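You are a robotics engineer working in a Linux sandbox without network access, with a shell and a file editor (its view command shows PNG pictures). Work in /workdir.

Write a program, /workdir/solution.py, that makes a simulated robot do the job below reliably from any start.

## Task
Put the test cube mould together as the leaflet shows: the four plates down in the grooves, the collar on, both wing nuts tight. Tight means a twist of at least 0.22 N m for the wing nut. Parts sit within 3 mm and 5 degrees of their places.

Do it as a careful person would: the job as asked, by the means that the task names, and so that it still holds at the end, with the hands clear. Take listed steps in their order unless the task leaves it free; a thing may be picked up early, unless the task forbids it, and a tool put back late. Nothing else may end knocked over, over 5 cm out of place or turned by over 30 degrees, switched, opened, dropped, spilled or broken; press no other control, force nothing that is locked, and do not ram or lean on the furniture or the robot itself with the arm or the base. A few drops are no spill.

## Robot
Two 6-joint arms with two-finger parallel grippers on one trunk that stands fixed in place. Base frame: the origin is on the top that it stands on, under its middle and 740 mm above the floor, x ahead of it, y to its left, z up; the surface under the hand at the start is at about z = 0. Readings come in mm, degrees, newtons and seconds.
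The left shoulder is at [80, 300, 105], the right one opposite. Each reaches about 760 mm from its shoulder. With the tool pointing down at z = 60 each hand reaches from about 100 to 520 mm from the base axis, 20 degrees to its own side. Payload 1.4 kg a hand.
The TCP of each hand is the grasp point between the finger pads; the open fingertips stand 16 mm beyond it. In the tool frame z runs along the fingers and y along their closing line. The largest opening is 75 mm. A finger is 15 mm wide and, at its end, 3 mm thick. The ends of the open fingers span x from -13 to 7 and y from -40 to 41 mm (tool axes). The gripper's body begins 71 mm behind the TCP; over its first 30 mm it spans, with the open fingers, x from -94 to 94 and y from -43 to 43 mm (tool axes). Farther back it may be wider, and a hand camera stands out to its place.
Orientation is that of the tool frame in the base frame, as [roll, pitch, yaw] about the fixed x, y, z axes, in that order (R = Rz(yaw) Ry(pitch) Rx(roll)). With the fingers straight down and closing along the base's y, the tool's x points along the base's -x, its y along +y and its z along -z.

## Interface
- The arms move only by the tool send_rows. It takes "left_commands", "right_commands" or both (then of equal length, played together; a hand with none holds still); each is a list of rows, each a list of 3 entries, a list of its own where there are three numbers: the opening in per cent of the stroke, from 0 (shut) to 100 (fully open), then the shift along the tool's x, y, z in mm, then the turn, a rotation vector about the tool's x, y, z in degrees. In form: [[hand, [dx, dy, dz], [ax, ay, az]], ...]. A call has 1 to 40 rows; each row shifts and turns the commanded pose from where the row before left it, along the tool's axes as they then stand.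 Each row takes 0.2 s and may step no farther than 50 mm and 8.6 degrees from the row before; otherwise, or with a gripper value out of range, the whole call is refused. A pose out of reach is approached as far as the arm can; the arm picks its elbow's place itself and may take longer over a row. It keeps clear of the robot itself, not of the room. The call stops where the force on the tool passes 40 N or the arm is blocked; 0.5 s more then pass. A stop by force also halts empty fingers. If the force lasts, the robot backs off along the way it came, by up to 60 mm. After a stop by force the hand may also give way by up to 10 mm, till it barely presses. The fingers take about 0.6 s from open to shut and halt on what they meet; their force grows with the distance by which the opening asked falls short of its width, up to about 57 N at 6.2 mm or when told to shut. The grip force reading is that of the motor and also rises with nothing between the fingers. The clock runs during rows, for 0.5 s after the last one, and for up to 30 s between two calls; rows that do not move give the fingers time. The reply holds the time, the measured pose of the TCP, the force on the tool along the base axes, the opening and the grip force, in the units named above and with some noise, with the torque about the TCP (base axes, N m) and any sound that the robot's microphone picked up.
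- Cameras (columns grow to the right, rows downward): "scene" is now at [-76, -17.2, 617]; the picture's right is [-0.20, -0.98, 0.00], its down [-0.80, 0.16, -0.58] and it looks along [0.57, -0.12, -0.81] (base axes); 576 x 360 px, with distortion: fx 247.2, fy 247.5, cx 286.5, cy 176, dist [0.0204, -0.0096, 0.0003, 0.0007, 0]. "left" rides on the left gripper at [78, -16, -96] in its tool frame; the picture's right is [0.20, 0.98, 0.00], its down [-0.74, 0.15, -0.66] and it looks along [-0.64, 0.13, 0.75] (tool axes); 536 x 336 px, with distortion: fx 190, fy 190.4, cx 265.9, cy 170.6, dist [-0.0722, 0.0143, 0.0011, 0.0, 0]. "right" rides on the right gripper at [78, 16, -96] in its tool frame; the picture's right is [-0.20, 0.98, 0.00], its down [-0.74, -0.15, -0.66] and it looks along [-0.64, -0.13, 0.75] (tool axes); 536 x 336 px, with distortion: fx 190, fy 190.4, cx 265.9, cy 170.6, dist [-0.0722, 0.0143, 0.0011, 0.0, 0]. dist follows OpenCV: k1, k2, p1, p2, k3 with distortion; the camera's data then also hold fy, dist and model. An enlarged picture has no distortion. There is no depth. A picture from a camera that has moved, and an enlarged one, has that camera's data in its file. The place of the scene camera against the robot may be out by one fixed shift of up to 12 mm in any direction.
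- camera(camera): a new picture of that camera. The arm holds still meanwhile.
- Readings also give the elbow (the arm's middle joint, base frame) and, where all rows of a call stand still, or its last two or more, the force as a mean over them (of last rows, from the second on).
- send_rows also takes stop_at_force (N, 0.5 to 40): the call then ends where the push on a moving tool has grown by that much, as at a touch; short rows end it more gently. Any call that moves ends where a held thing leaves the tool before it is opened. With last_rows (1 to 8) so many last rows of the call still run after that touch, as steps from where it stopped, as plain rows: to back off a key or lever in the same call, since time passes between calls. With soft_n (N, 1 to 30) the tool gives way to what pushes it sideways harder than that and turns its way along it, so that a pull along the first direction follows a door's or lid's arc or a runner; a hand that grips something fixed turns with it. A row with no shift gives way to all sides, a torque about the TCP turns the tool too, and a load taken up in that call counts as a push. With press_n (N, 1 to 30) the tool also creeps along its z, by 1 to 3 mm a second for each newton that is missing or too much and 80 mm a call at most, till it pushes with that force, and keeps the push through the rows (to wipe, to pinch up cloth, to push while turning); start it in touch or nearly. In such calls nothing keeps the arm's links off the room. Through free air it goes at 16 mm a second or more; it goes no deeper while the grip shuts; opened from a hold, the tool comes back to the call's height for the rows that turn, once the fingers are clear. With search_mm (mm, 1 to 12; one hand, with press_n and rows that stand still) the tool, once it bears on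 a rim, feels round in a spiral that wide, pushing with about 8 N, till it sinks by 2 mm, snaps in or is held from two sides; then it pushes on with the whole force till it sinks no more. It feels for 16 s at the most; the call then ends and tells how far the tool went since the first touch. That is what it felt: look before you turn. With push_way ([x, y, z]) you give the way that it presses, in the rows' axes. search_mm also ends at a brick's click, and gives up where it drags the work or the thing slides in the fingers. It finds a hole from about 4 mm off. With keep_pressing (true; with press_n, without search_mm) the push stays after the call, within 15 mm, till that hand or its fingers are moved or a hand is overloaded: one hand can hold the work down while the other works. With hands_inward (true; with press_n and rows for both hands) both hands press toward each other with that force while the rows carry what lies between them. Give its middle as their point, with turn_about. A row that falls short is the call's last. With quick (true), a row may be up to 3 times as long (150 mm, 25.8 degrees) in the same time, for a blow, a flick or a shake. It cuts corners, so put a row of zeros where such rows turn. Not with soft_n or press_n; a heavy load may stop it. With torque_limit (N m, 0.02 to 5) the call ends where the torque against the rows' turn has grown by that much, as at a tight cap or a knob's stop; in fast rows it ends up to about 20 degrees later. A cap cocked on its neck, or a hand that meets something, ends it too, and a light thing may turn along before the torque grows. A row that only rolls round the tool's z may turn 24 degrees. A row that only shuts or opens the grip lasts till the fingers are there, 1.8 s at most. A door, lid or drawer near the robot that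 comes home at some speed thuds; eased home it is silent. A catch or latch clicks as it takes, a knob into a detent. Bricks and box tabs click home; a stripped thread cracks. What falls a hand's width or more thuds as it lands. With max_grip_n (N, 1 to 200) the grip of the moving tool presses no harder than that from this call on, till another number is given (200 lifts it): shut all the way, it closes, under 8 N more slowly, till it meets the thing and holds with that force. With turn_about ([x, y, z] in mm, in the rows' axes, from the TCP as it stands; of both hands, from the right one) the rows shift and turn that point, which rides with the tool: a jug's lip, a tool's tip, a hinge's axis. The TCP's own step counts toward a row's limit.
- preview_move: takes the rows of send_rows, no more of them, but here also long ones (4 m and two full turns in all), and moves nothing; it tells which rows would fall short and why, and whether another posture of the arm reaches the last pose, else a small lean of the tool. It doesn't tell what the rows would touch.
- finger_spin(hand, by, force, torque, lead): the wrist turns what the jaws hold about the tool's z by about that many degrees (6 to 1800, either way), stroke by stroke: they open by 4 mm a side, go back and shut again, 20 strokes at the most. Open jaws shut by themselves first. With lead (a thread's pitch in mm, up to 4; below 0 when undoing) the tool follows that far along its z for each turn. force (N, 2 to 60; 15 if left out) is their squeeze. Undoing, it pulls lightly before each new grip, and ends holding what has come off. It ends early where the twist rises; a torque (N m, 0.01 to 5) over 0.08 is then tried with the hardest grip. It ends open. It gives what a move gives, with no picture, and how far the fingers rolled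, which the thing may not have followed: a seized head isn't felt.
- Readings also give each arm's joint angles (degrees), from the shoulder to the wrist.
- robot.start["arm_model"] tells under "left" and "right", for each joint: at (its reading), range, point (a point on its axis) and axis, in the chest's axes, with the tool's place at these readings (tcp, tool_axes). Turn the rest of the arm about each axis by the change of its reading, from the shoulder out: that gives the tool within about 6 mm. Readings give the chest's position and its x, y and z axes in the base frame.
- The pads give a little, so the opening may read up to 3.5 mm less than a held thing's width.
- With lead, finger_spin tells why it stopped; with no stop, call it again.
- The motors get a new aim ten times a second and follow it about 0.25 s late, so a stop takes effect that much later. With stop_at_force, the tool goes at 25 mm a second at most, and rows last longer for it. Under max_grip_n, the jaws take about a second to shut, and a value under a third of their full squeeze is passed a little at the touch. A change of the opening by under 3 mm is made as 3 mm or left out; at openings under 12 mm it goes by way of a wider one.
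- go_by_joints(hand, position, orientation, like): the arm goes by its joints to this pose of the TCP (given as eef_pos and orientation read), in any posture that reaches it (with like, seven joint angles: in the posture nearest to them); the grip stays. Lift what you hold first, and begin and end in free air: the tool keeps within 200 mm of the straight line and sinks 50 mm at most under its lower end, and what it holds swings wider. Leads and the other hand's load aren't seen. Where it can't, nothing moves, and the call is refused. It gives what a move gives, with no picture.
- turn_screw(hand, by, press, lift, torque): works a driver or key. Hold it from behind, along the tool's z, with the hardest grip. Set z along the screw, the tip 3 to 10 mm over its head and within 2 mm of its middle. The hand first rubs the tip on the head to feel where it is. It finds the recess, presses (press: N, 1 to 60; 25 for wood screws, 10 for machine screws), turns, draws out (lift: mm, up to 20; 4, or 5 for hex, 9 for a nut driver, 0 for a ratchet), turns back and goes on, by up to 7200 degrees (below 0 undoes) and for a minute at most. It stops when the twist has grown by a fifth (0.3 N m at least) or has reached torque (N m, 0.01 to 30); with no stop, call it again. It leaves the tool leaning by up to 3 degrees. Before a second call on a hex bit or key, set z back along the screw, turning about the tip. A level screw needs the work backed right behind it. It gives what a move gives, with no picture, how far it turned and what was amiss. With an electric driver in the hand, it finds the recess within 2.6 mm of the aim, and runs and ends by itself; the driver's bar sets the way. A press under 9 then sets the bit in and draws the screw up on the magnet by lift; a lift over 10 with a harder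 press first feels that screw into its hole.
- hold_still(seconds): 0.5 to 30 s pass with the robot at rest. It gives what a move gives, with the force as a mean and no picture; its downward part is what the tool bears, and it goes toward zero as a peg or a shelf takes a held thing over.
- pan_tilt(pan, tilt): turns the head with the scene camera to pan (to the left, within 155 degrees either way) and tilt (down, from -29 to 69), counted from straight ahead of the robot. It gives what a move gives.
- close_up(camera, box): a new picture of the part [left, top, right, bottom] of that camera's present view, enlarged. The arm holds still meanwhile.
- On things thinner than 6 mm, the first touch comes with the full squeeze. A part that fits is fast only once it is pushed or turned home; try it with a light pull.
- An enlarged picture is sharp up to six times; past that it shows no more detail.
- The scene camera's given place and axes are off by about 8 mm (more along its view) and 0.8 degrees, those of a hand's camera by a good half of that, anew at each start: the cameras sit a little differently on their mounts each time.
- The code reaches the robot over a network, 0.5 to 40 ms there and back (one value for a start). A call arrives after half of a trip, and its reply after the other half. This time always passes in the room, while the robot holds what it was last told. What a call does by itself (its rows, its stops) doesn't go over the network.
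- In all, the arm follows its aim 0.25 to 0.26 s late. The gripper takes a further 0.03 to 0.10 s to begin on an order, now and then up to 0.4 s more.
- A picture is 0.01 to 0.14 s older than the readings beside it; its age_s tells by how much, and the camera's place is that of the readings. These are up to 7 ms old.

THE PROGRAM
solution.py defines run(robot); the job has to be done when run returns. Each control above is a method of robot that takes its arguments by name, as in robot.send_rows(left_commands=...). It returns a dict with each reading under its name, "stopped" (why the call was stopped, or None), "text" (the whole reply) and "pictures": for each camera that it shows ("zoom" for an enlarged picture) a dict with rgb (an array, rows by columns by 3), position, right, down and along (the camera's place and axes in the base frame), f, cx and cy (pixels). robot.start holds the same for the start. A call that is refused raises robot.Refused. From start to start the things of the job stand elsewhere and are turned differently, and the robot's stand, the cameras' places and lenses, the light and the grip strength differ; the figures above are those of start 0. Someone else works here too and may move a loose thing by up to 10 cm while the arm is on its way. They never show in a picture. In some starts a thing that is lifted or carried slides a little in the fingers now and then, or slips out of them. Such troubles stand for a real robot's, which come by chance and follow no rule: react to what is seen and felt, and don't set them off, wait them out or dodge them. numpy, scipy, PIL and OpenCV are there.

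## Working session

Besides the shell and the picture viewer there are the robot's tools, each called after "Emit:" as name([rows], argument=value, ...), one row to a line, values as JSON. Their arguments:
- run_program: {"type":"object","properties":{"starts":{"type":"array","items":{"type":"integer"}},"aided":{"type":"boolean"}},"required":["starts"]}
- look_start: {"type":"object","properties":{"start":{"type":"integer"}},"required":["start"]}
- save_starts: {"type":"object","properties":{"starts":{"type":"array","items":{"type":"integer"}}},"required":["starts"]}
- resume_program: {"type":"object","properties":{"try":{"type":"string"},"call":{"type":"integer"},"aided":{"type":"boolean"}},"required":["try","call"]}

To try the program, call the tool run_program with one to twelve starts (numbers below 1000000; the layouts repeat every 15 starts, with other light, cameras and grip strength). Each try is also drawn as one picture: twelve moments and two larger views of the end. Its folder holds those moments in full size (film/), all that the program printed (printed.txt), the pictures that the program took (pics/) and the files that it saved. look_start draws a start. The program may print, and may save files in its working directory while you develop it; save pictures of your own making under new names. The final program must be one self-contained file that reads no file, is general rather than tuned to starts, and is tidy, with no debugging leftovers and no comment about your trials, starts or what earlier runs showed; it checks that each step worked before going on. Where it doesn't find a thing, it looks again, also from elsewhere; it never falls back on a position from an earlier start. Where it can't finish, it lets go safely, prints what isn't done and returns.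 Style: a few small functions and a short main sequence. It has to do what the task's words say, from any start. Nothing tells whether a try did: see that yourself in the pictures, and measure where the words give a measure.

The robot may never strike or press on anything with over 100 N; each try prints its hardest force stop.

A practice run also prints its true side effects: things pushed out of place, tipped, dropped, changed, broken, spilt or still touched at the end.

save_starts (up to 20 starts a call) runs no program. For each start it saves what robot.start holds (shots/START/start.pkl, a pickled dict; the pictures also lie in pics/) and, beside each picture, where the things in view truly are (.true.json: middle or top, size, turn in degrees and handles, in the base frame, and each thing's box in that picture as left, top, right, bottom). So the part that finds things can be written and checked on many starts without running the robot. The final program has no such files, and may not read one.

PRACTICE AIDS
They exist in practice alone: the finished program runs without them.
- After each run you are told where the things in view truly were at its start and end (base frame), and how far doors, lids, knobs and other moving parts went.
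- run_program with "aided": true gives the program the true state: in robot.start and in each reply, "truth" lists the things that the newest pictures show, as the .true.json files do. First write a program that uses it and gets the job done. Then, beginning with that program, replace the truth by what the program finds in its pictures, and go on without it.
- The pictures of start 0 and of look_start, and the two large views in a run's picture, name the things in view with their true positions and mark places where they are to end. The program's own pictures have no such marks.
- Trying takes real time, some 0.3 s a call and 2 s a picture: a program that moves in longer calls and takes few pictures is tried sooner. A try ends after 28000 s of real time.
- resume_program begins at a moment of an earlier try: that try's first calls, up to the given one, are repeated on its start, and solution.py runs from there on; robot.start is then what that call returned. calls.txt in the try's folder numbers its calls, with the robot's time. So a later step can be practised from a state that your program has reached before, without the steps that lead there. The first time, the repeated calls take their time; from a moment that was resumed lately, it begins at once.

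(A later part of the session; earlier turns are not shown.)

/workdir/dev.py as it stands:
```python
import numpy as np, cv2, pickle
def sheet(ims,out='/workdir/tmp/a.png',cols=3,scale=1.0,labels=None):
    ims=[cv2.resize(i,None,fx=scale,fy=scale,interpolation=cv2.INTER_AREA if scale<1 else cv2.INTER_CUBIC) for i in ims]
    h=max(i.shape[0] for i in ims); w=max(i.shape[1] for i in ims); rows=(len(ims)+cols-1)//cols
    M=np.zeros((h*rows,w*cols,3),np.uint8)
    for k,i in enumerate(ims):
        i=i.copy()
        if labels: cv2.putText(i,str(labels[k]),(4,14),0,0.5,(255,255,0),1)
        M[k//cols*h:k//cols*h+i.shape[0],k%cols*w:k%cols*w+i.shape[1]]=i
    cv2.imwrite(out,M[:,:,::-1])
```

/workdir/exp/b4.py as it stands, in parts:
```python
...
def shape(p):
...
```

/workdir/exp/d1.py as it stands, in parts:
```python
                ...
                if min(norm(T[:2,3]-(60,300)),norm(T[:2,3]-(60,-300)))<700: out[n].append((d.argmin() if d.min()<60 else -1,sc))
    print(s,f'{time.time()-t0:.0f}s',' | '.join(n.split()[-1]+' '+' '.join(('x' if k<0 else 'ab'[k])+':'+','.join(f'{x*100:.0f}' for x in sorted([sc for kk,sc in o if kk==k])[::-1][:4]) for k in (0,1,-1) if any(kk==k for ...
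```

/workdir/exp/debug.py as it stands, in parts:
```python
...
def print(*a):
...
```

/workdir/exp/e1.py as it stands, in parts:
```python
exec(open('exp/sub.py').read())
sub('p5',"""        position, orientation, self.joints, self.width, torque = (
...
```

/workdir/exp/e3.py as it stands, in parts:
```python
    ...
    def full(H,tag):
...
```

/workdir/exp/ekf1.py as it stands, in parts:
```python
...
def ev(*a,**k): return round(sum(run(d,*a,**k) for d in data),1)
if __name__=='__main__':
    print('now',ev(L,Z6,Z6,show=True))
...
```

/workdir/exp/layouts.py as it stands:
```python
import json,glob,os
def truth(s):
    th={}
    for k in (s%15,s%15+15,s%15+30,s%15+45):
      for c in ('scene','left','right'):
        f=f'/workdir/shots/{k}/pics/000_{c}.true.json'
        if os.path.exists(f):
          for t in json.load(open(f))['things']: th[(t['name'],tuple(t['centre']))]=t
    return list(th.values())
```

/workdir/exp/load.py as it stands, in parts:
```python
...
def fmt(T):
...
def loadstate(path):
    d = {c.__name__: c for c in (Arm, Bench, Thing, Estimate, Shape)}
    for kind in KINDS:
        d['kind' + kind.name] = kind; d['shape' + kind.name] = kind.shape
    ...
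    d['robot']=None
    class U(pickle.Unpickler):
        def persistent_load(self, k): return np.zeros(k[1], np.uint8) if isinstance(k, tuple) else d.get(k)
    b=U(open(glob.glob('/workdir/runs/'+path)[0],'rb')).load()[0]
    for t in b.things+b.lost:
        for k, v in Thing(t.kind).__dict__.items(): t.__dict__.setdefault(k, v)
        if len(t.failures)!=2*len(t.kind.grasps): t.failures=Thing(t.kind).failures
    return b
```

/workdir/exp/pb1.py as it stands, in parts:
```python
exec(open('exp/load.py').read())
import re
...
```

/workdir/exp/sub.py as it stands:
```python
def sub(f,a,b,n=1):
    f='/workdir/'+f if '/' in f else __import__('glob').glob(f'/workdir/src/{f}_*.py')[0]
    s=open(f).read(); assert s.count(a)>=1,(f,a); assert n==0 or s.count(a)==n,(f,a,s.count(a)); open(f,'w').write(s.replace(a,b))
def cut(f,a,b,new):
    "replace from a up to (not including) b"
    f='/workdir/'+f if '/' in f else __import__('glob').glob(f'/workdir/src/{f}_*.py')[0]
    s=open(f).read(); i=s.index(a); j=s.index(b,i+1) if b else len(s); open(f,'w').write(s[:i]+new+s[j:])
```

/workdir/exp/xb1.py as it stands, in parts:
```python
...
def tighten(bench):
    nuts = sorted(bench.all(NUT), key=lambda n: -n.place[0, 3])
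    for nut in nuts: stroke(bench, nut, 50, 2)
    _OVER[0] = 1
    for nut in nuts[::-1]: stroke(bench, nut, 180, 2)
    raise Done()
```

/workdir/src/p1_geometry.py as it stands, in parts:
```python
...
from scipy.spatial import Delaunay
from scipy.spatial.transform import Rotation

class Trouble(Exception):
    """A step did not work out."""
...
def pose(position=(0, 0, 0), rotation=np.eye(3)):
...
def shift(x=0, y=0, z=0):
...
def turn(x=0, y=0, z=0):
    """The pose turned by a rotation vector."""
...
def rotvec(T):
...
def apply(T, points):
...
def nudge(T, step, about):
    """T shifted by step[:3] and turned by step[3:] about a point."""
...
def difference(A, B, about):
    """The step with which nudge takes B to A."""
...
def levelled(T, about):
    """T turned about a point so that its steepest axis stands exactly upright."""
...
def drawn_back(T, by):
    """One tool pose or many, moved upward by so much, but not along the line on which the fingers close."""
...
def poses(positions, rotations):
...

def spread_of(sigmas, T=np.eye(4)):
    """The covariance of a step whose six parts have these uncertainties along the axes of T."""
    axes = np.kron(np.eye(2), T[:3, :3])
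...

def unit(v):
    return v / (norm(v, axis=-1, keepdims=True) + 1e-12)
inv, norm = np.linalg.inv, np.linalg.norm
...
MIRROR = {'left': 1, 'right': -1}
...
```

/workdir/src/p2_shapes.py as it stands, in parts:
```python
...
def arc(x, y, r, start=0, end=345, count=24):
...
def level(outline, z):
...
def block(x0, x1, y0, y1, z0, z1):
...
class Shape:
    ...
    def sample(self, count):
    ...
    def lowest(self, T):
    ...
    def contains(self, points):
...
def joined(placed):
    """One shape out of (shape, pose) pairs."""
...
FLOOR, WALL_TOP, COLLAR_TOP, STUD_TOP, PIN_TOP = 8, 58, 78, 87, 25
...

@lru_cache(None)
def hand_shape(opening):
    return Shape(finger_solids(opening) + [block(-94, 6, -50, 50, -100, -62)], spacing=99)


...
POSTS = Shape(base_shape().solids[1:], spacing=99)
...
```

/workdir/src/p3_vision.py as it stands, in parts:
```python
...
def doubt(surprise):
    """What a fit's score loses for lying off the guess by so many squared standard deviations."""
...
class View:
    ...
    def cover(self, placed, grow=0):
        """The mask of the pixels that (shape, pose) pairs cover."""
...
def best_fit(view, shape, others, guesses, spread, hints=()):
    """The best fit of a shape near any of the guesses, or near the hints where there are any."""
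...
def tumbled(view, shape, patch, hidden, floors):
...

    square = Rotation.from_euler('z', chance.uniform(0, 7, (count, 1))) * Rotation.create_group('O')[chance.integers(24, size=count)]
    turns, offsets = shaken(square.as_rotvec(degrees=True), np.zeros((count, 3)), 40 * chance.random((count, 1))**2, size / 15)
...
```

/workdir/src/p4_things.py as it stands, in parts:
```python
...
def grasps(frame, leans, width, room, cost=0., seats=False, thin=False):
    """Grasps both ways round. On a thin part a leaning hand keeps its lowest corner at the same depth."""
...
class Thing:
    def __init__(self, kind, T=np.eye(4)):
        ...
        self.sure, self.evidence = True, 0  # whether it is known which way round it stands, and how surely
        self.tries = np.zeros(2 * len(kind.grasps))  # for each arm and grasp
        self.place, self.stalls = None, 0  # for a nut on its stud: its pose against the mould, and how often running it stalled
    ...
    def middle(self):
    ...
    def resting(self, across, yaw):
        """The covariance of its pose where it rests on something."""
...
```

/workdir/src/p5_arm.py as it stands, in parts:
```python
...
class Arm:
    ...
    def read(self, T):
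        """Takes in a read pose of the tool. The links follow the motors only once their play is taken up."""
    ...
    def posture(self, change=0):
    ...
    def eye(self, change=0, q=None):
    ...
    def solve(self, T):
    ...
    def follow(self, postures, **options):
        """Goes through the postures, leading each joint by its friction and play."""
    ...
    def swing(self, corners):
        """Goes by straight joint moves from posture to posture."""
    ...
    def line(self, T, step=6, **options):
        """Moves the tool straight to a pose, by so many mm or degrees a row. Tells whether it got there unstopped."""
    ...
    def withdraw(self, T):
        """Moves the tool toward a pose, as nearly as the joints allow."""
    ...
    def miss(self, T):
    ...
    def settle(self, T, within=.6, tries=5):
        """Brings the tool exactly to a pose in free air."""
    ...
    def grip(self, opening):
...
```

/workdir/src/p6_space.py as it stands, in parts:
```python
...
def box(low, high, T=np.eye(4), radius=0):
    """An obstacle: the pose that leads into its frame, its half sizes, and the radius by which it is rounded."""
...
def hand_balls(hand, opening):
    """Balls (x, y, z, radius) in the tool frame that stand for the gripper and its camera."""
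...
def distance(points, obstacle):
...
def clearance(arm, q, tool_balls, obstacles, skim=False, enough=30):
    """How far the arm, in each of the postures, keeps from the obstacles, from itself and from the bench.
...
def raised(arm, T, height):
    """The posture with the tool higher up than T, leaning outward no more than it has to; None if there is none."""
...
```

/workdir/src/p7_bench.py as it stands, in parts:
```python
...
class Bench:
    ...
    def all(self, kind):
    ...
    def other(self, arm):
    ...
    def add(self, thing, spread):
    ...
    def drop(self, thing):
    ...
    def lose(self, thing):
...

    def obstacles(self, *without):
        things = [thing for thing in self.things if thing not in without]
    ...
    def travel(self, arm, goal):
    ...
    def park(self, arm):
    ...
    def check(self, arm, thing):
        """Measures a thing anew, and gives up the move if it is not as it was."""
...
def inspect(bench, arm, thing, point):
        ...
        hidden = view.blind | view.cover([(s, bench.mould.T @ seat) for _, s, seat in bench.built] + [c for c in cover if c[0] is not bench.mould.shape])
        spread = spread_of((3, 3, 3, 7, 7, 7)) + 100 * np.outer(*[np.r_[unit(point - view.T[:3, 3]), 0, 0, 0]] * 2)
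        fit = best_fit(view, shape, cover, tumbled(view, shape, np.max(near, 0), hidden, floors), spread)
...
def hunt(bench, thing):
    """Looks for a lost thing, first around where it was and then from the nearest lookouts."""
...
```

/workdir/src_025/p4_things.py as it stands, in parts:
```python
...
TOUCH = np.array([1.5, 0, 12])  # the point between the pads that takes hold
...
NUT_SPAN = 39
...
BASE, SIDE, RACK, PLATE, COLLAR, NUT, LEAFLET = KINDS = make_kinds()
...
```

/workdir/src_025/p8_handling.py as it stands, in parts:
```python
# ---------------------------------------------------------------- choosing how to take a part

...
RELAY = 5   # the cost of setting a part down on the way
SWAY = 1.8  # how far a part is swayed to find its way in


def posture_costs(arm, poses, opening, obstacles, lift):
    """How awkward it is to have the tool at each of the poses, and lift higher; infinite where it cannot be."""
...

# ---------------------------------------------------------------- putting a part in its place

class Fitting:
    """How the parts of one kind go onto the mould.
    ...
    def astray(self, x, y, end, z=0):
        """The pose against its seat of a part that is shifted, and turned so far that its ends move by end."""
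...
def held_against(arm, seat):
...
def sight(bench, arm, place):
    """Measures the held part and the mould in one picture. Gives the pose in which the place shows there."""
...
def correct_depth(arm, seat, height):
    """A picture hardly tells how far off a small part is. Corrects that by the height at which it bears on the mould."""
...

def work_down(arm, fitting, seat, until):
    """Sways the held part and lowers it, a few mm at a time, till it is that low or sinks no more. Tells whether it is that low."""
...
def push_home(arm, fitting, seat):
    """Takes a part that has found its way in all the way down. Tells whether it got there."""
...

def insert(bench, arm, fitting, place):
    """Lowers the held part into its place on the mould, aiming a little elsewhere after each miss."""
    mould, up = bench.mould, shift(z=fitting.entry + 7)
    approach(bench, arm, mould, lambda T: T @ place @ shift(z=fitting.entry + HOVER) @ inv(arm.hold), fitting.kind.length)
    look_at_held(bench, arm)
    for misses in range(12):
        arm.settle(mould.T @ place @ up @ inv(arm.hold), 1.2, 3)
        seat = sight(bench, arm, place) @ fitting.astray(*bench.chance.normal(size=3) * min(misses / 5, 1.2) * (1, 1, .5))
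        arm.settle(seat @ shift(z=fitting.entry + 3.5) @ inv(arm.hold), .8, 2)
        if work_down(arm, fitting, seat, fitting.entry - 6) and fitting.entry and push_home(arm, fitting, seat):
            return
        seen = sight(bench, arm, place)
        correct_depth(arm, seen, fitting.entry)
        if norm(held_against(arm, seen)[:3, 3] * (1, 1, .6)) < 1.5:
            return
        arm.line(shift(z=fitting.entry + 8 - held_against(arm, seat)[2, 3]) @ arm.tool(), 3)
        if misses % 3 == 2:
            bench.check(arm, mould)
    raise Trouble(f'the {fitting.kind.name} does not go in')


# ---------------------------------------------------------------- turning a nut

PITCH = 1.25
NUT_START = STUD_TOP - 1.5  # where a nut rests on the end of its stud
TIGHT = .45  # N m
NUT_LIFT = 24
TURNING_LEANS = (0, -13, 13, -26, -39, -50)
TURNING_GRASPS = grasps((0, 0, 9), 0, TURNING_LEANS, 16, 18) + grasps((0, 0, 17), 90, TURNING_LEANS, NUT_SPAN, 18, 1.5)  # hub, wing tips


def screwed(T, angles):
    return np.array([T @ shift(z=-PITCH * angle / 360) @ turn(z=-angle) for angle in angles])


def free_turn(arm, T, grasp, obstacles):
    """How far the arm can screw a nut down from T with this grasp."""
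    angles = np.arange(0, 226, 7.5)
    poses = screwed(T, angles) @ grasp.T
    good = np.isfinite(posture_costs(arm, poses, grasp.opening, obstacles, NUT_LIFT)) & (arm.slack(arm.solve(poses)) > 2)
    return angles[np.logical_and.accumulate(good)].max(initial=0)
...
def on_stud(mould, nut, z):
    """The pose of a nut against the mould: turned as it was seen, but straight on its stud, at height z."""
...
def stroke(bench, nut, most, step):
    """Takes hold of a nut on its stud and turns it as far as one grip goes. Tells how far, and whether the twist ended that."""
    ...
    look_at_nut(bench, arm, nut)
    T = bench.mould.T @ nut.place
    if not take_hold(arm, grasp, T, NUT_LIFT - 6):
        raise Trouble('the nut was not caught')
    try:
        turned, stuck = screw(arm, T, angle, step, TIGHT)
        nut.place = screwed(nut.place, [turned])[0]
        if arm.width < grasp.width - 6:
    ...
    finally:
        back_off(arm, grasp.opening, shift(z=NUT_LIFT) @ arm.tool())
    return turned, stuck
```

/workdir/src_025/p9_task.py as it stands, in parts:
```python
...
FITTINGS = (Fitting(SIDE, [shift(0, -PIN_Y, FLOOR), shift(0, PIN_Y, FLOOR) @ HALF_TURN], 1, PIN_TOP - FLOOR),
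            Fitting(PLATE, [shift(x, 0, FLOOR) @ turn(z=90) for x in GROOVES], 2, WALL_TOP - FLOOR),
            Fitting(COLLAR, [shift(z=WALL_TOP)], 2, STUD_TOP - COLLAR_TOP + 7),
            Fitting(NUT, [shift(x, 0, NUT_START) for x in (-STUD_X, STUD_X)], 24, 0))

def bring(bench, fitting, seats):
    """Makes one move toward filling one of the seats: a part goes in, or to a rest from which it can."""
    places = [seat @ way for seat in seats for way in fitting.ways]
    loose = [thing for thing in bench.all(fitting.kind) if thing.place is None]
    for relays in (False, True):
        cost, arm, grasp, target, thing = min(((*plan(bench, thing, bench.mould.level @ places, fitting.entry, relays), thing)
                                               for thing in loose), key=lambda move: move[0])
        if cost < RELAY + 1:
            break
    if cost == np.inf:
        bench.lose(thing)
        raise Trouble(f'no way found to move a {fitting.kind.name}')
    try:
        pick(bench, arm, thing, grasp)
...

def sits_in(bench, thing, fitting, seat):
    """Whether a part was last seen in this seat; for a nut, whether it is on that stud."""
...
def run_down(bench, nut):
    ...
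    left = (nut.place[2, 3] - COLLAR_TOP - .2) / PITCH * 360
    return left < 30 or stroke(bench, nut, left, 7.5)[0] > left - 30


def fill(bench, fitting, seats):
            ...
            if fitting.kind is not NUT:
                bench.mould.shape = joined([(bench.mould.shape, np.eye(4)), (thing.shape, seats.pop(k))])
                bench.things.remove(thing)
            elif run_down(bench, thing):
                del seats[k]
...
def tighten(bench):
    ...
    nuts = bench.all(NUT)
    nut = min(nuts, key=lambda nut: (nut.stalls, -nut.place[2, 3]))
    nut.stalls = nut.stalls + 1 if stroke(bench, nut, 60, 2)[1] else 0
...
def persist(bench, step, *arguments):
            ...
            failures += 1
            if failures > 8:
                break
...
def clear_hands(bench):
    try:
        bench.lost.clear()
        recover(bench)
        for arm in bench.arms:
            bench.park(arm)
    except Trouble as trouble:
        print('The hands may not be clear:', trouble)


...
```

```bash
cd /workdir && python3 - <<'E'
exec(open('exp/sub.py').read())
sub('p1','''def unit(v):''','''def spread_along(way):
    """The covariance of a shift that is uncertain by this vector alone."""
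    return np.pad(np.outer(way, way), (0, 3))


def unit(v):''')
sub('p7','100 * np.outer(*[np.r_[unit(point - view.T[:3, 3]), 0, 0, 0]] * 2)','spread_along(10 * unit(point - view.T[:3, 3]))')
cut('p8','# ---------------------------------------------------------------- choosing how','# ---------------------------------------------------------------- putting a part','''# ---------------------------------------------------------------- taking, setting down, handing over, dragging

HOVER = 14  # the room that a hand or a part keeps before it goes down


def posture_costs(arm, tools, opening, obstacles, lift):
    """How awkward it is to have the tool at each of these poses, and lift higher; infinite where it cannot be."""
    low, high = arm.solve(tools), arm.solve(drawn_back(tools, lift))
    slack = np.minimum(arm.slack(low), arm.slack(high))
    costs, good = np.full(len(tools), np.inf), (slack > .5) & (np.abs(tools[:, 2, 1]) < .88)
    if good.any():
        gaps = clearance(arm, np.r_[low[good], high[good]], hand_balls(arm.hand, opening), obstacles, True, 15).reshape(2, -1).min(0)
        costs[good] = np.where(gaps > 0, np.maximum(7 - slack[good], 0)**2 / 8 + np.maximum(10 - gaps, 0)**2 / 12, np.inf)
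    return costs


def hold_costs(bench, thing, where, lift=None):
    """The cost of holding the thing at each of these poses, for each arm and grasp."""
    obstacles, lift = bench.obstacles(thing), thing.kind.depth + HOVER if lift is None else lift
    return np.array([g.cost / 2 + posture_costs(arm, where @ g.T, g.opening, obstacles, lift) for arm, g in product(bench.arms, thing.kind.grasps)])


def spots(bench, thing, turns, count=400):
    """Poses on the bench, clear of all else and well within its top: the thing is tilted as in one of the turns, and faces anywhere."""
    places = bench.chance.uniform(bench.ground.min_bound, bench.ground.max_bound, (20 * count, 2))
    places = level(places[bench.ground.find_simplex(places) >= 0], 0)
    found = poses(places, facing_anywhere(bench.chance, len(places)) * Rotation.from_matrix(bench.chance.choice(turns, len(places))[:, :3, :3]))
    found[:, 2, 3] = np.maximum(-thing.shape.lowest(found), 0)
    points = np.float32(apply(found, thing.shape.sample(60)))
    for obstacle in bench.obstacles(thing) + [box((x, y, 0), (x, y, 105), radius=150) for x, y in ((60, -300), (0, 0), (60, 300))]:
        free = distance(points, obstacle).min(1) > 25
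        found, points = found[free], points[free]
    return found[:count]


def settled(thing, T):
    """The pose in which a thing comes to rest on the bench when it is let go at T."""
    T = levelled(T, T[:3, 3])
    T[2, 3] = max(T[2, 3] - thing.shape.lowest(T), 0)
    return T


def reach(bench, arm, T):
    q = arm.solve(T)
    if arm.slack(q) < -.5:
        raise Trouble(f'the {arm.hand} arm cannot reach that far')
    bench.travel(arm, q)


def approach(bench, arm, thing, hover, ahead, higher):
    """Brings the tool over a thing; hover gives the tool's pose from the thing's.

    On the way it looks from higher up and farther ahead, where the camera sees the near end of a long part.
    """
    T = hover(thing.level)
    views = [raised(arm, pose(share * ahead * unit(T[:3, 0] * (1, 1, 0))) @ T, higher) for share in (1, .6, 0)]
    gaps = bench.gaps(arm)
    for q in [q for q in views if q is not None and gaps(q[None])[0] > 12][:1]:
        bench.travel(arm, q)
        bench.check(arm, thing)
    reach(bench, arm, hover(thing.level))
    bench.check(arm, thing)


def back_off(arm, opening, by):
    arm.grip(opening)
    arm.withdraw(drawn_back(arm.tool(), by))


def take_hold(arm, grasp, T, depth, floor=-99):
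    """Goes down and shuts the fingers on a part at T, on its floor if that is near. Tells whether they have it as they should."""
    goal = T @ grasp.T
    spare = hand_shape(grasp.opening).lowest(goal) - floor
    arm.settle(drawn_back(goal, depth + 4), 1.2, 3)
    caught = arm.line(goal, stop_at_force=22) and norm(arm.miss(goal)[:3]) < 4
    if caught:
        arm.settle(goal, 1, 2)
        if spare < 6:
            arm.line(shift(z=-spare - 2) @ goal, 1)
        arm.grip(0)
        caught = not arm.stopped and -5 < arm.width - grasp.width < 1.5
    if not caught:
        back_off(arm, grasp.opening, depth + HOVER)
    return caught


def take(bench, arm, thing, grasp):
    kind = thing.kind
    thing.tries[bench.arms.index(arm), kind.grasps.index(grasp)] += 1
    arm.grip(grasp.opening)
    approach(bench, arm, thing, lambda T: drawn_back(T @ grasp.T, kind.depth + HOVER), max(kind.length / 2 - 60, 0), 50)
    if not take_hold(arm, grasp, thing.level, kind.depth, thing.shape.lowest(thing.T)):
        bench.lose(thing)
        raise Trouble(f'the {kind.name} was not caught')
    bench.drop(thing)
    off = difference(inv(arm.tool()) @ thing.level, inv(grasp.T), TOUCH)
    arm.held, arm.grasp, arm.hold = thing, grasp, nudge(inv(grasp.T), off * (1, 0, 1, 0, 1, 0), TOUCH)


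def pick(bench, arm, thing, grasp):
    bench.park(bench.other(arm))
    take(bench, arm, thing, grasp)
    arm.withdraw(drawn_back(arm.tool(), thing.kind.depth + HOVER))
    look_at_held(bench, arm, roll=norm(rotvec(inv(thing.T) @ thing.level)) * (thing.kind is NUT))


def look_at_held(bench, arm, margin=12, roll=0):
    """Measures how the part sits in the fingers, where it may have stayed, slid down or been knocked. Gives the view."""
    kind, loose = arm.held.kind, 1 + arm.held.kind.wobble
    view = bench.view(arm, apply(arm.tool() @ arm.hold, kind.shape.points), margin)
    tool = arm.tool()
    still = spread_of((.5, .3, .5, .3 * loose, .6 * loose, .4 * loose), tool) + spread_of((0, 0, 0, 0, 0, roll), tool @ arm.hold)
    slid = still + spread_of((.8, 0, .8, 0, 2 * loose, 0), tool) + spread_along((drawn_back(tool, 5) - tool)[:3, 3])
    knocked = still + spread_of((4, .4, 4, .4 * loose, 5 * loose, .6 * loose), tool)
    fits = [best_fit(view, kind.shape, bench.cover(arm, arm.held), [tool @ arm.hold], spread) for spread in (still, slid, knocked)]
    fit = fits[np.argmax([fit.score - doubt(fit.surprise) - odds * loose for fit, odds in zip(fits, (0, .035, .1))])]
    if fit.score < .3:
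        raise Trouble(f'the {kind.name} does not show in the fingers')
    arm.hold = inv(tool) @ fit.T
    return view


def release(bench, arm, T):
    """Lets go of the part, which should then rest at T, lifts the hand off it and looks at it."""
    thing, arm.held = arm.held, None
    thing.T = T
    bench.add(thing, thing.resting(1.5, 1 + thing.kind.wobble))
    back_off(arm, arm.grasp.opening, thing.kind.depth + HOVER)
    if T[2, 2] > .9:
        bench.check(arm, thing)
    else:
        bench.lose(thing)


def set_down(bench, arm, T):
    reach(bench, arm, shift(z=arm.held.kind.depth + HOVER) @ T @ inv(arm.hold))
    look_at_held(bench, arm)
    arm.settle(shift(z=5) @ T @ inv(arm.hold), 1, 3)
    arm.line(shift(z=-2) @ T @ inv(arm.hold), 2)
    release(bench, arm, settled(arm.held, T))


def put_away(bench, arm):
    """Sets the held part down at the nearest handy spot, in any way in which it will rest."""
    thing = arm.held
    rests = spots(bench, thing, np.r_[thing.kind.rests, [levelled(thing.T, thing.middle)]], 1500)
    costs = posture_costs(arm, rests @ inv(arm.hold), arm.grasp.opening, bench.obstacles(), thing.kind.depth + HOVER)
    if np.isinf(costs).all():
        raise Trouble(f'no place found to set the {thing.kind.name} down')
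    set_down(bench, arm, rests[(costs + norm(rests[:, :2, 3] - arm.tool()[:2, 3], axis=1) / 100).argmin()])


def hand_over(bench, giver, T, grasp):
    """Holds the part out at T, for the other hand to take with this grasp."""
    thing, taker = giver.held, bench.other(giver)
    bench.park(taker)
    reach(bench, giver, T @ inv(giver.hold))
    look_at_held(bench, giver)
    thing.T = giver.tool() @ giver.hold
    bench.add(thing, spread_of((2, 2, 2, 1, 1, 1)))
    try:
        take(bench, taker, thing, grasp)
    finally:
        bench.drop(thing)
        giver.hold = inv(giver.tool()) @ thing.T
    giver.held = None
    giver.grip(giver.grasp.opening)
    giver.withdraw(giver.tool() @ shift(z=-50))
    look_at_held(bench, taker)


def drags(bench, thing, count=4000):
    """Ways to slide a part by pressing shut fingers on its top: poses of the tool, and shifts in which the part meets nothing."""
    chance, corners, obstacles = bench.chance, thing.shape.corners, bench.obstacles(thing)
    tops = apply(thing.T, chance.uniform(corners.min(0), corners.max(0), (10 * count, 3)))
    for offset in [(0, 0, 1), (0, 0, -1)] + list(level(arc(0, 0, 2.5, 0, 270, 4), -2.5)):
        tops = tops[thing.shape.contains(apply(inv(thing.T), tops + offset)) == (offset[2] < 0)]
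    if not len(tops):
        raise Trouble(f'no way found to move the {thing.kind.name}')
    tilts = Rotation.from_euler('y', chance.uniform(190, 225, (count, 1)), degrees=True)
    tools = poses(0, facing_anywhere(chance, count) * tilts * facing_anywhere(chance, count))
    tips = apply(tools, hand_shape(0).corners)
    tools[:, :3, 3] = chance.choice(tops[tops[:, 2] > tops[:, 2].max() - 4], count) - tips[np.arange(count), tips[..., 2].argmin(1)]
    moves = poses(facing_anywhere(chance, count).apply((1, 0, 0)) * chance.uniform(25, 160, (count, 1)), Rotation.identity(count))
    points = apply(thing.T, thing.shape.sample(40))
    swept = np.float32(points + np.linspace(0, 1, 12)[:, None, None, None] * moves[:, None, :3, 3])
    free = bench.ground.find_simplex(thing.middle[:2] + moves[:, :2, 3]) >= 0
    for obstacle in obstacles:
        gap = distance(points, obstacle).min()
        if gap < 170:
            free[free] = distance(swept[:, free], obstacle).min((0, 2)) > min(gap - 1, 8)
    return tools[free], moves[free]


def drag(bench, thing, onward):
    """Slides a part that cannot be taken where it lies to where it can; onward is the cost of going on from each hold."""
    (tools, moves), obstacles = drags(bench, thing), bench.obstacles(thing)
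    costs = np.array([sum(posture_costs(arm, T, 0, obstacles, 25) for T in (tools, moves @ tools)) for arm in bench.arms])
    good = np.argsort(costs.min(0))[:200]
    costs = costs[:, good] + (hold_costs(bench, thing, moves[good] @ thing.level) + onward[:, None]).min(0) + norm(moves[good, :3, 3], axis=1) / 60
    if np.isinf(costs).all():
        bench.lose(thing)
        raise Trouble(f'no way found to move the {thing.kind.name}')
    hand, k = np.unravel_index(costs.argmin(), costs.shape)
    arm, press, move = bench.arms[hand], inv(thing.level) @ tools[good[k]], moves[good[k]]
    bench.park(bench.other(arm))
    arm.grip(0)
    approach(bench, arm, thing, lambda T: shift(z=25) @ T @ press, 0, 50)
    arm.settle(shift(z=6) @ thing.level @ press, 1, 3)
    for T in (shift(z=-depth) @ thing.level @ press for depth in (2, 4, 6, 8)):
        if not arm.line(T, 1) or arm.miss(T)[2] < -3.5:
            break
    thing.T = move @ thing.T
    bench.lose(thing)
    arm.line(move @ T, 4)
    arm.withdraw(shift(z=40) @ arm.tool())


def recover(bench):
    """Puts things right after a move that went wrong: opens a hand that has lost its part, and finds what is lost."""
    for arm in bench.arms:
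        if arm.slipped:
            arm.slipped.T = arm.tool() @ arm.hold
            bench.lose(arm.slipped)
            arm.slipped = None
            arm.grip(arm.grasp.opening)
            arm.swing([q for q in [raised(arm, arm.tool(), 70)] if q is not None] or [arm.posture()])
    for thing in sorted(bench.lost, key=lambda thing: thing is not bench.mould):
        hunt(bench, thing)


''')
sub('p8','''class Fitting:''','''SWAY = 1.8  # how far a part is swayed to find its way in


class Fitting:''')
sub('p8','''def work_down(''','''def corner_first(arm, fitting, seat):
    """Feeds a plate into its grooves: one corner goes down between the sides and outward into a groove, then the other end follows."""
    # row, pitch, how far out and how deep that corner is, sway along the sides, sway about the upright
    keys = np.array([(0, 9, 21.5, -4, 0, 0), (4, 9, 21.5, 4, 0, 0), (8, 9, 25.5, 4, 2.5, 0), (35, 9, 30, 4, 2.5, 0), (40, 6, 30, 4, 0, 3),
                     (54, 0, 29.5, 4, 0, 4), (72, 0, 27, 4.5, 0, 3), (77, 0, 27, 7.5, 0, 0)])
    rows = np.arange(78)
    steps = np.transpose([np.interp(rows, keys[:, 0], key) for key in keys.T[1:]] + [np.sin(rows * np.pi / 4.5)])
    ways = [[shift(end * out, sway * wave, fitting.entry - deep) @ turn(z=yaw * wave) @ turn(y=end * pitch) @ shift(x=-27 * end)
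             for pitch, out, deep, sway, yaw, wave in steps] for end in (-1, 1)]
    postures = max(arm.solve(seat @ ways @ inv(arm.hold)), key=lambda q: arm.slack(q).min())
    arm.settle(arm.tool(postures[0]), .8, 2)
    arm.follow(postures)


def work_down(''')
cut('p8','def insert(','# ---------------------------------------------------------------- turning a nut','''def insert(bench, arm, fitting, place):
    """Lowers the held part into its place on the mould, aiming a little elsewhere after each miss, and lets go."""
    mould, up = bench.mould, shift(z=fitting.entry + 7)
    bench.park(bench.other(arm))
    approach(bench, arm, mould, lambda T: T @ place @ shift(z=fitting.entry + HOVER) @ inv(arm.hold), 70, 25)
    look_at_held(bench, arm)
    for misses in range(9):
        arm.settle(mould.T @ place @ up @ inv(arm.hold), 1.2, 3)
        seat = sight(bench, arm, place) @ fitting.astray(*bench.chance.normal(size=3) * min(misses / 5, 1.2) * (1, 1, .5))
        if fitting.kind is PLATE:
            corner_first(arm, fitting, seat)
        else:
            arm.settle(seat @ shift(z=fitting.entry + 3.5) @ inv(arm.hold), .8, 2)
        home = work_down(arm, fitting, seat, fitting.entry - 6) and fitting.entry and push_home(arm, fitting, seat)
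        if not home:
            seen = sight(bench, arm, place)
            correct_depth(arm, seen, fitting.entry)
            home = norm(held_against(arm, seen)[:3, 3] * (1, 1, .6)) < 1.5
        if home:
            return release(bench, arm, mould.T @ place)
        arm.withdraw(shift(z=fitting.entry + 8 - held_against(arm, seat)[2, 3]) @ arm.tool())
        if misses % 3 == 2:
            bench.check(arm, mould)
    raise Trouble(f'the {fitting.kind.name} does not go in')


# ---------------------------------------------------------------- planning the moves

RELAY, HANDOVER, DRAG = 5, 8, 35  # what these moves cost


@lru_cache(None)
def meetings(kind):
    """For each hold of arm and grasp on a part, the holds of the other arm that leave it room."""
    left, right = ([(apply(g.T, b[:, :3]), b[:, 3]) for g in kind.grasps for b in [hand_balls(hand, g.opening)]] for hand in MIRROR)
    apart = np.array([[(cdist(a, b) - ra[:, None] - rb).min() > 6 for b, rb in right] for a, ra in left])
    return np.block([[apart & False, apart], [apart.T, apart & False]])


def relay_poses(bench, thing):
    """Poses in which the part could be let go on the bench, and poses in which it could be held out to the other hand."""
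    tilts = np.c_[bench.chance.normal(0, 25, 99), bench.chance.uniform(-65, 65, 99)]
    airs = spots(bench, thing, poses(0, Rotation.from_euler('yx', tilts, degrees=True)), 3000)
    airs[:, 2, 3] += bench.chance.uniform(50, 130, len(airs))
    between = norm(np.abs(airs[:, :2, 3]) - (60, -300), axis=1) < 560
    return spots(bench, thing, thing.kind.rests), airs[between][:400 * (thing.kind in (SIDE, PLATE))]


def plan(bench, thing, fitting, places, relays):
    """The next move on a part's best way to one of the places: the cost of that way, the move, and its arguments.

    With relays, the way may lead over the bench or through the other hand.
    """
    holds, goals = list(product(bench.arms, thing.kind.grasps)), bench.mould.level @ places
    rests, airs = relay_poses(bench, thing) if relays else (goals[:0], goals[:0])
    targets, a, b = np.r_[goals, rests, airs], len(goals), len(goals) + len(rests)
    lifts = HOVER + np.where(np.arange(len(targets)) < a, fitting.entry, thing.kind.depth)
    put = hold_costs(bench, thing, targets, lifts)
    again = hold_costs(bench, thing, np.reshape([settled(thing, T) for T in rests], rests.shape)) + RELAY + 8 * (1 - rests[:, 2, 2])
    after = np.full(put.shape, np.inf)
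    after[[grasp.seats for _, grasp in holds], :a] = 0
    for _ in range(1 + 3 * relays):
        onward = (put + after).min(1)
        taking = put[:, b:] + onward[:, None] + HANDOVER
        after[:, a:b] = (again + onward[:, None]).min(0)
        if len(airs):
            after[:, b:] = [taking[others].min(0, initial=np.inf) for others in meetings(thing.kind)]
    for arm in bench.arms:
        if arm.held is thing:
            k = np.argmin([np.abs(grasp.T - inv(arm.hold))[:3].sum(0) @ (20, 20, 20, 1) + 999 * (other is not arm) for other, grasp in holds])
            costs = posture_costs(arm, targets @ inv(arm.hold), arm.grasp.opening, bench.obstacles(), lifts) + after[k]
            j = costs.argmin()
            if costs[j] == np.inf:
                return np.inf, put_away, arm
            if j < b:
                return (costs[j], insert, arm, fitting, places[j]) if j < a else (costs[j], set_down, arm, targets[j])
            return costs[j], hand_over, arm, targets[j], holds[np.where(meetings(thing.kind)[k], taking[:, j - b], np.inf).argmin()][1]
    costs = hold_costs(bench, thing, thing.level[None])[:, 0] + 3 * thing.tries.ravel() + onward
    arm, grasp = holds[costs.argmin()]
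    return (costs.min(), pick, arm, thing, grasp) if costs.min() < DRAG else (DRAG - relays, drag, thing, onward)


''')
sub('p4','self.tries = np.zeros(2 * len(kind.grasps))','self.tries = np.zeros((2, len(kind.grasps)))')
sub('p8',"TURNING_GRASPS = grasps((0, 0, 9), 0, TURNING_LEANS, 16, 18) + grasps((0, 0, 17), 90, TURNING_LEANS, NUT_SPAN, 18, 1.5)  # hub, wing tips",
 "TURNING_GRASPS = grasps(HUB, TURNING_LEANS, 16, 18) + grasps(WING_TIPS, TURNING_LEANS, NUT_SPAN, 18, 1.5)")
sub('p8','''    poses = screwed(T, angles) @ grasp.T
    good = np.isfinite(posture_costs(arm, poses, grasp.opening, obstacles, NUT_LIFT)) & (arm.slack(arm.solve(poses)) > 2)''','''    tools = screwed(T, angles) @ grasp.T
    good = posture_costs(arm, tools, grasp.opening, obstacles, NUT_LIFT) < 8
    good &= arm.slack(arm.solve(tools)) > 3.5''')
sub('p8','''    T = bench.mould.T @ nut.place
    if not take_hold(arm, grasp, T, NUT_LIFT - 6):
''','''    T = bench.mould.T @ nut.place
    angle = min(free_turn(arm, T, grasp, obstacles), most)
    if not angle:
        return 0, False
    if not take_hold(arm, grasp, T, NUT_LIFT - 6):
''')
sub('p8',"back_off(arm, grasp.opening, shift(z=NUT_LIFT) @ arm.tool())","back_off(arm, grasp.opening, NUT_LIFT)")
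sub('p1','''def spread_of(''','''def facing_anywhere(chance, count):
    return Rotation.from_euler('z', chance.uniform(0, 2 * np.pi, (count, 1)))


def spread_of(''')
sub('p3',"Rotation.from_euler('z', chance.uniform(0, 7, (count, 1)))","facing_anywhere(chance, count)")
sub('p1','''lru_cache

''','''lru_cache
from itertools import product

''')
sub('p1','''from scipy.spatial.transform''','''from scipy.spatial.distance import cdist
from scipy.spatial.transform''')
# ---------- p9
cut('p9','def bring(','def sits_in','''def bring(bench, fitting, seats):
    """Makes one move toward filling one of the seats, with the part that has been begun on, or else the handiest."""
    places = [seat @ way for seat in seats for way in fitting.ways]
    loose = [arm.held for arm in bench.arms if arm.held] or [thing for thing in bench.all(fitting.kind) if thing.place is None]
    loose = [thing for thing in loose if thing.tries.any()] or loose
    for relays in (False, True):
        cost, move, *arguments = min((plan(bench, thing, fitting, places, relays) for thing in loose), key=lambda way: way[0])
        if cost < RELAY + 2:
            break
    move(bench, *arguments)


''')
sub('p9','''    return left < 30 or stroke(bench, nut, left, 7.5)[0] > left - 30
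''','''    turned, stuck = stroke(bench, nut, left, 7.5) if left > 30 else (0, False)
    if stuck and left > 1000:
        raise Trouble('the nut jams')
    return stuck or turned > left - 30
''')
sub('p9','''                bench.mould.shape = joined([(bench.mould.shape, np.eye(4)), (thing.shape, seats.pop(k))])
                bench.things.remove(thing)
''','''                bench.build_in(thing, seats.pop(k))
''')
sub('p7','''    def obstacles(self''','''    def build_in(self, thing, seat):
        """Counts a part as belonging to the mould from now on."""
        self.drop(thing)
        self.built.append((thing.kind.colour, thing.shape, seat))
        self.mould.shape = joined([(self.mould.shape, np.eye(4)), (thing.shape, seat)])

    def obstacles(self''')
sub('p9','''    nut = min(nuts, key''','''    for nut in nuts:
        if nut.place is None:
            nut.place = on_stud(bench.mould, nut, COLLAR_TOP)
    nut = min(nuts, key''')
sub('p9','if failures > 8:','if failures > 10:')
sub('p9','''        bench.lost.clear()
        recover(bench)
        for arm in bench.arms:
            bench.park(arm)
''','''        bench.lost.clear()
        for arm in bench.arms:
            if arm.held:
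                put_away(bench, arm)
        for arm in bench.arms:
            bench.park(arm)
''')
E
cat > exp/feas.py <<'E'
exec(open('exp/load.py').read())
def upgrade(b):
    b.__dict__.setdefault('built',[('metal',POSTS,np.eye(4))])
    for t in b.things+b.lost:
        if np.shape(t.tries)!=(2,len(t.kind.grasps)): t.tries=Thing(t.kind).tries
    return b
def simulate(b,verbose=True):
    "ideal execution of the planner's moves"
    out=[]
    for fitting in FITTINGS:
        seats=list(fitting.seats)
        for step in range(24):
            if not seats: break
            places=[s@w for s in seats for w in fitting.ways]
            loose=[a.held for a in b.arms if a.held] or [t for t in b.all(fitting.kind) if t.place is None]
            loose=[t for t in loose if t.tries.any()] or loose
            for relays in (False,True):
                cost,move,*a=min((plan(b,t,fitting,places,relays) for t in loose),key=lambda w:w[0])
                if cost<RELAY+2: break
            if move is pick:
                arm,t,g=a; t.tries[b.arms.index(arm),t.kind.grasps.index(g)]+=1; b.drop(t); arm.held,arm.grasp,arm.hold=t,g,inv(g.T)
                tl=t.level@g.T
                out.append(f'{t.kind.name}:{arm.hand[0]}g{t.kind.grasps.index(g)}/{np.degrees(np.arccos(-tl[2,2].clip(-1,1))):.0f}°[{cost:.0f}]')
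            elif move is insert:
                arm,_,place=a; t=arm.held; arm.held=None; k=int(np.argmin([norm(s[:3,3]-place[:3,3]) for s in seats]))
                if fitting.kind is NUT: t.place=seats.pop(k); t.T=b.mould.T@place; b.things.append(t)
                else: b.build_in(t,seats.pop(k))
                out.append(f'in[{cost:.0f}]')
            elif move is set_down:
                arm,T=a; t=arm.held; arm.held=None; t.T=settled(t,T); b.things.append(t); out.append(f'DOWN{np.degrees(np.arccos(T[2,2].clip(-1,1))):.0f}')
            elif move is hand_over:
                arm,T,g=a; o=b.other(arm); o.held,o.grasp,o.hold=arm.held,g,inv(g.T); arm.held=None; out.append(f'HANDOVER{fmt(T)}')
            elif move is drag:
                t,onward=a
                (tools,moves),obstacles=drags(b,t),b.obstacles(t)
                costs=np.array([sum(posture_costs(arm,T,0,obstacles,25) for T in (tools,moves@tools)) for arm in b.arms])
                good=np.argsort(costs.min(0))[:200]
                costs=costs[:,good]+(hold_costs(b,t,moves[good]@t.level)+onward[:,None]).min(0)+norm(moves[good,:3,3],axis=1)/60
                h,k=np.unravel_index(costs.argmin(),costs.shape)
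                out.append(f'DRAG {t.kind.name} {moves[good[k]][:2,3].round()} n={np.isfinite(costs).sum()} [{costs.min():.0f}]')
                if np.isinf(costs.min()): return out+['FAIL']
                t.T=moves[good[k]]@t.T
            else: return out+['FAIL '+move.__name__]
    return out
if __name__=='__main__' and len(sys.argv)>1:
  for s in sys.argv[1:]:
    t0=time.time(); b=upgrade(loadstate(f'025_start{s}/states/*_side2.pkl' if '/' not in s else s))
    print(s,' '.join(simulate(b)),f'{time.time()-t0:.0f}s',flush=True)
E
python3 - <<'E'
exec(open('/workdir/exp/sub.py').read())
sub('exp/load.py',"b=U(open(glob.glob('/workdir/runs/'+path)[0],'rb'))","b=U(open(sorted(glob.glob('/workdir/runs/'+path))[0],'rb'))")
sub('exp/load.py',"        if len(t.failures)!=2*len(t.kind.grasps): t.failures=Thing(t.kind).failures\n","")
E
(python3 - 0 1 2 3 5 6 < exp/feas.py > tmp/f1.txt 2>&1 &  python3 - 7 8 9 11 13 < exp/feas.py > tmp/f2.txt 2>&1; wait); cat tmp/f1.txt tmp/f2.txt
```

```text
0 side:lg6/0°[0] in[0] side:lg6/0°[5] DOWN0 side:lg0/0°[0] in[0] plate:rg1/13°[1] in[0] plate:rg0/0°[6] DOWN0 plate:lg1/13°[1] in[0] plate:rg0/0°[8] DOWN0 plate:rg3/26°[3] in[2] plate:rg0/0°[8] DOWN0 plate:rg3/26°[3] in[2] collar:rg1/13°[2] in[2] nut:lg15/27°[2] in[0] nut:rg14/38°[7] in[0] 209s
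1 side:lg0/0°[0] in[0] side:lg6/0°[0] in[0] plate:lg7/13°[1] in[0] plate:lg7/13°[1] in[0] plate:lg9/26°[2] in[1] plate:lg9/26°[3] in[2] collar:lg0/0°[1] in[1] nut:lg24/1°[18] DOWN90 nut:lg27/38°[2] in[0] nut:lg23/13°[18] DOWN90 nut:lg14/38°[2] in[0] 88s
2 side:lg0/0°[0] in[0] side:lg6/0°[0] in[0] plate:rg7/13°[1] in[0] plate:rg7/13°[1] in[0] plate:rg9/26°[2] in[1] plate:rg6/0°[5] in[4] collar:rg6/0°[1] in[1] nut:lg14/38°[2] in[0] nut:lg26/23°[2] in[0] 10s
3 side:lg0/0°[0] in[0] side:lg7/13°[0] in[0] plate:rg7/13°[1] in[0] plate:lg9/26°[1] in[0] plate:rg9/26°[3] in[2] plate:rg6/0°[7] DOWN0 plate:lg9/26°[2] in[2] collar:lg0/0°[1] in[1] nut:lg26/24°[2] in[0] nut:lg26/25°[4] in[1] 38s
5 side:lg6/0°[0] in[0] side:lg3/26°[1] in[0] plate:lg7/13°[1] in[0] plate:lg7/13°[1] in[0] plate:lg9/26°[2] in[2] plate:lg9/26°[3] in[2] collar:lg6/0°[1] in[1] nut:lg26/24°[2] in[0] DRAG nut [-8. 58.] n=129 [3] nut:lg27/37°[2] in[0] 25s
6 side:rg6/0°[0] in[0] side:rg6/0°[0] in[0] plate:rg7/13°[1] in[0] plate:rg7/13°[1] in[0] plate:rg9/26°[2] in[1] plate:rg11/39°[3] in[2] DRAG collar [-114.   35.] n=22 [6] collar:rg2/13°[4] in[2] nut:lg14/38°[2] in[0] nut:rg14/39°[2] in[0] 18s
7 side:rg6/0°[0] in[0] side:lg7/13°[0] in[0] plate:rg1/13°[1] in[0] plate:rg0/0°[6] in[5] plate:rg2/13°[6] DOWN0 plate:rg1/13°[1] in[0] plate:rg2/13°[9] DOWN0 plate:rg9/26°[3] in[2] collar:rg6/0°[1] in[1] nut:lg14/38°[2] in[0] nut:lg27/38°[2] in[0] 100s
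8 side:lg0/0°[0] in[0] side:lg6/0°[0] in[0] plate:lg1/13°[1] in[0] plate:lg1/13°[1] in[0] plate:lg3/26°[2] in[1] plate:lg5/39°[3] in[2] collar:lg0/0°[1] in[1] nut:rg14/39°[2] in[0] DRAG nut [54. 16.] n=128 [3] nut:lg14/38°[2] in[0] 28s
9 side:rg1/13°[1] in[0] side:lg7/13°[5] in[5] plate:rg1/13°[1] in[0] plate:rg1/13°[1] in[0] plate:rg0/0°[4] in[3] plate:rg2/13°[8] DOWN0 plate:lg9/26°[3] in[2] collar:rg6/0°[1] in[1] nut:lg16/12°[3] in[0] nut:rg17/2°[18] DOWN90 nut:lg27/38°[2] in[0] 74s
11 side:lg0/0°[0] in[0] side:lg6/0°[1] in[0] plate:lg7/13°[1] in[0] plate:rg7/13°[1] in[0] plate:rg11/39°[3] in[2] plate:rg7/13°[8] in[3] collar:rg3/26°[3] in[2] nut:lg27/38°[2] in[0] nut:lg14/38°[2] in[0] 26s
13 side:lg0/0°[0] in[0] side:lg6/0°[0] in[0] plate:rg7/13°[1] in[0] plate:rg6/0°[5] in[3] plate:rg8/13°[6] DOWN0 plate:rg1/13°[1] in[0] plate:rg8/13°[8] DOWN0 plate:rg9/26°[3] in[2] collar:rg6/0°[1] in[1] nut:lg14/40°[2] in[0] nut:lg14/37°[2] in[0] 106s
```

```bash
cd /workdir
cat > exp/feas2.py <<'E'
a_=sys.argv[1:] if False else None
import sys; args=sys.argv[1:]; sys.argv=sys.argv[:1]
exec(open('exp/feas.py').read())
for s in args:
    b=upgrade(loadstate(f'025_start{s}/states/*_plate4.pkl')); f=FITTINGS[1]
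    G=[(arm,g) for arm in b.arms for g in PLATE.grasps[:12]]
    def info(arm,T,g,obs,lift):
        q=arm.solve(np.array([T@g.T,drawn_back(T@g.T,lift)])); sl=arm.slack(q).min()
        gp=clearance(arm,q,hand_balls(arm.hand,g.opening),obs,True,15).min() if sl>0 else -9
        return f'{sl:3.0f}/{gp:2.0f}' if sl>0 else '   -  '
    print('start',s,' leans',LEANS)
    for arm in b.arms:
        for t in b.all(PLATE): print(arm.hand[0],'take',t.middle.round()[:2],' '.join(info(arm,t.level,g,b.obstacles(t),33) for g in PLATE.grasps[:12]))
        for seat in f.seats: print(arm.hand[0],'seat',(b.mould.level@seat)[:2,3].round(),' '.join(info(arm,b.mould.level@seat,g,b.obstacles(),64) for g in PLATE.grasps[:12]))
E
python3 - 0 7 < exp/feas2.py
```

```text
start 0  leans (0, -13, 13, -26, 26, -39)
l take [ 249. -220.]    -      -      -      -      -      -      -      -      -      -      -      -  
l take [ 251. -264.]    -      -      -      -      -      -      -      -      -      -      -      -  
l take [ 253. -307.]    -      -      -      -      -      -      -      -      -      -      -      -  
l take [ 254. -351.]    -      -      -      -      -      -      -      -      -      -      -      -  
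l seat [297. 121.]  15/ 4  24/ 5   6/-0  27/ 5    -    30/ 6    -      -     2/-0    -     8/-3    -  
l seat [309.  66.]  13/ 4  21/ 8   3/-0  24/11    -    26/ 6   1/ 3    -     7/-0    -    12/-3    -  
l seat [320.  11.]   7/ 4  16/ 8    -    19/11    -    22/ 6   5/ 3    -    10/-0    -    15/-3    -  
l seat [331. -44.]    -     8/ 5    -    12/ 5    -    16/ 6   6/ 3    -    13/-0    -    17/-3    -  
r take [ 249. -220.]  18/15  27/15   9/15  30/12    -    21/ 5    -      -      -      -      -      -  
r take [ 251. -264.]  18/15  27/ 1   9/15  28/-19    -    18/-28    -      -      -      -      -      -  
r take [ 253. -307.]  18/12  26/-10   9/15  28/-35    -    18/-46    -      -      -      -      -      -  
r take [ 254. -351.]  18/15  27/-0   9/15  30/-21    -    20/-31    -      -      -      -      -      -  
r seat [297. 121.]    -      -      -     8/ 5    -    15/ 6    -      -      -      -      -      -  
r seat [309.  66.]    -     5/ 8    -    15/11    -    20/ 6    -      -      -      -      -      -  
r seat [320.  11.]    -    12/ 8    -    20/11    -    25/ 6    -      -      -      -      -      -  
r seat [331. -44.]   1/ 4  17/ 5    -    23/ 5    -    28/ 6    -      -      -      -      -      -  
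start 7  leans (0, -13, 13, -26, 26, -39)
l take [ 230. -225.]    -      -      -      -      -      -      -      -      -      -      -      -  
l take [ 229. -269.]    -      -      -      -      -      -      -      -      -      -      -      -  
l take [ 228. -313.]    -      -      -      -      -      -      -      -      -      -      -      -  
l take [ 228. -357.]    -      -      -      -      -      -      -      -      -      -      -      -  
l seat [303.  -6.]   8/ 4   0/ 5  14/ 0    -    19/-3    -     5/ 4  12/ 5    -    18/ 6    -    20/ 6
l seat [353. -33.]   1/ 3    -     9/-0    -    15/-3    -      -     2/ 8    -    10/11    -    13/ 6
l seat [402. -59.]    -      -      -      -     3/-4    -      -      -      -      -      -      -  
l seat [451. -86.]    -      -      -      -      -      -      -      -      -      -      -      -  
r take [ 230. -225.]  24/15  31/15  16/15  30/ 6   8/15  21/-1    -      -      -      -      -      -  
r take [ 229. -269.]  23/ 6  31/-13  16/15  27/-31   8/15  18/-37    -      -      -      -      -      -  
r take [ 228. -313.]  23/-8  31/-31  15/ 9  27/-57   8/15  18/-67    -      -      -      -      -      -  
r take [ 228. -357.]  24/-0  31/-21  16/14  28/-42   8/15  20/-49    -      -      -      -      -      -  
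r seat [303.  -6.]   5/ 4  17/ 5    -    23/ 6    -    29/ 6    -      -      -      -      -      -  
r seat [353. -33.]   2/ 3  15/ 8    -    21/11    -    27/ 6    -      -      -      -      -      -  
r seat [402. -59.]    -    12/ 8    -    19/11    -    25/ 6    -      -      -      -      -      -  
r seat [451. -86.]    -     8/ 4    -    15/ 5    -    21/ 6    -      -      -      -      -      -  
```

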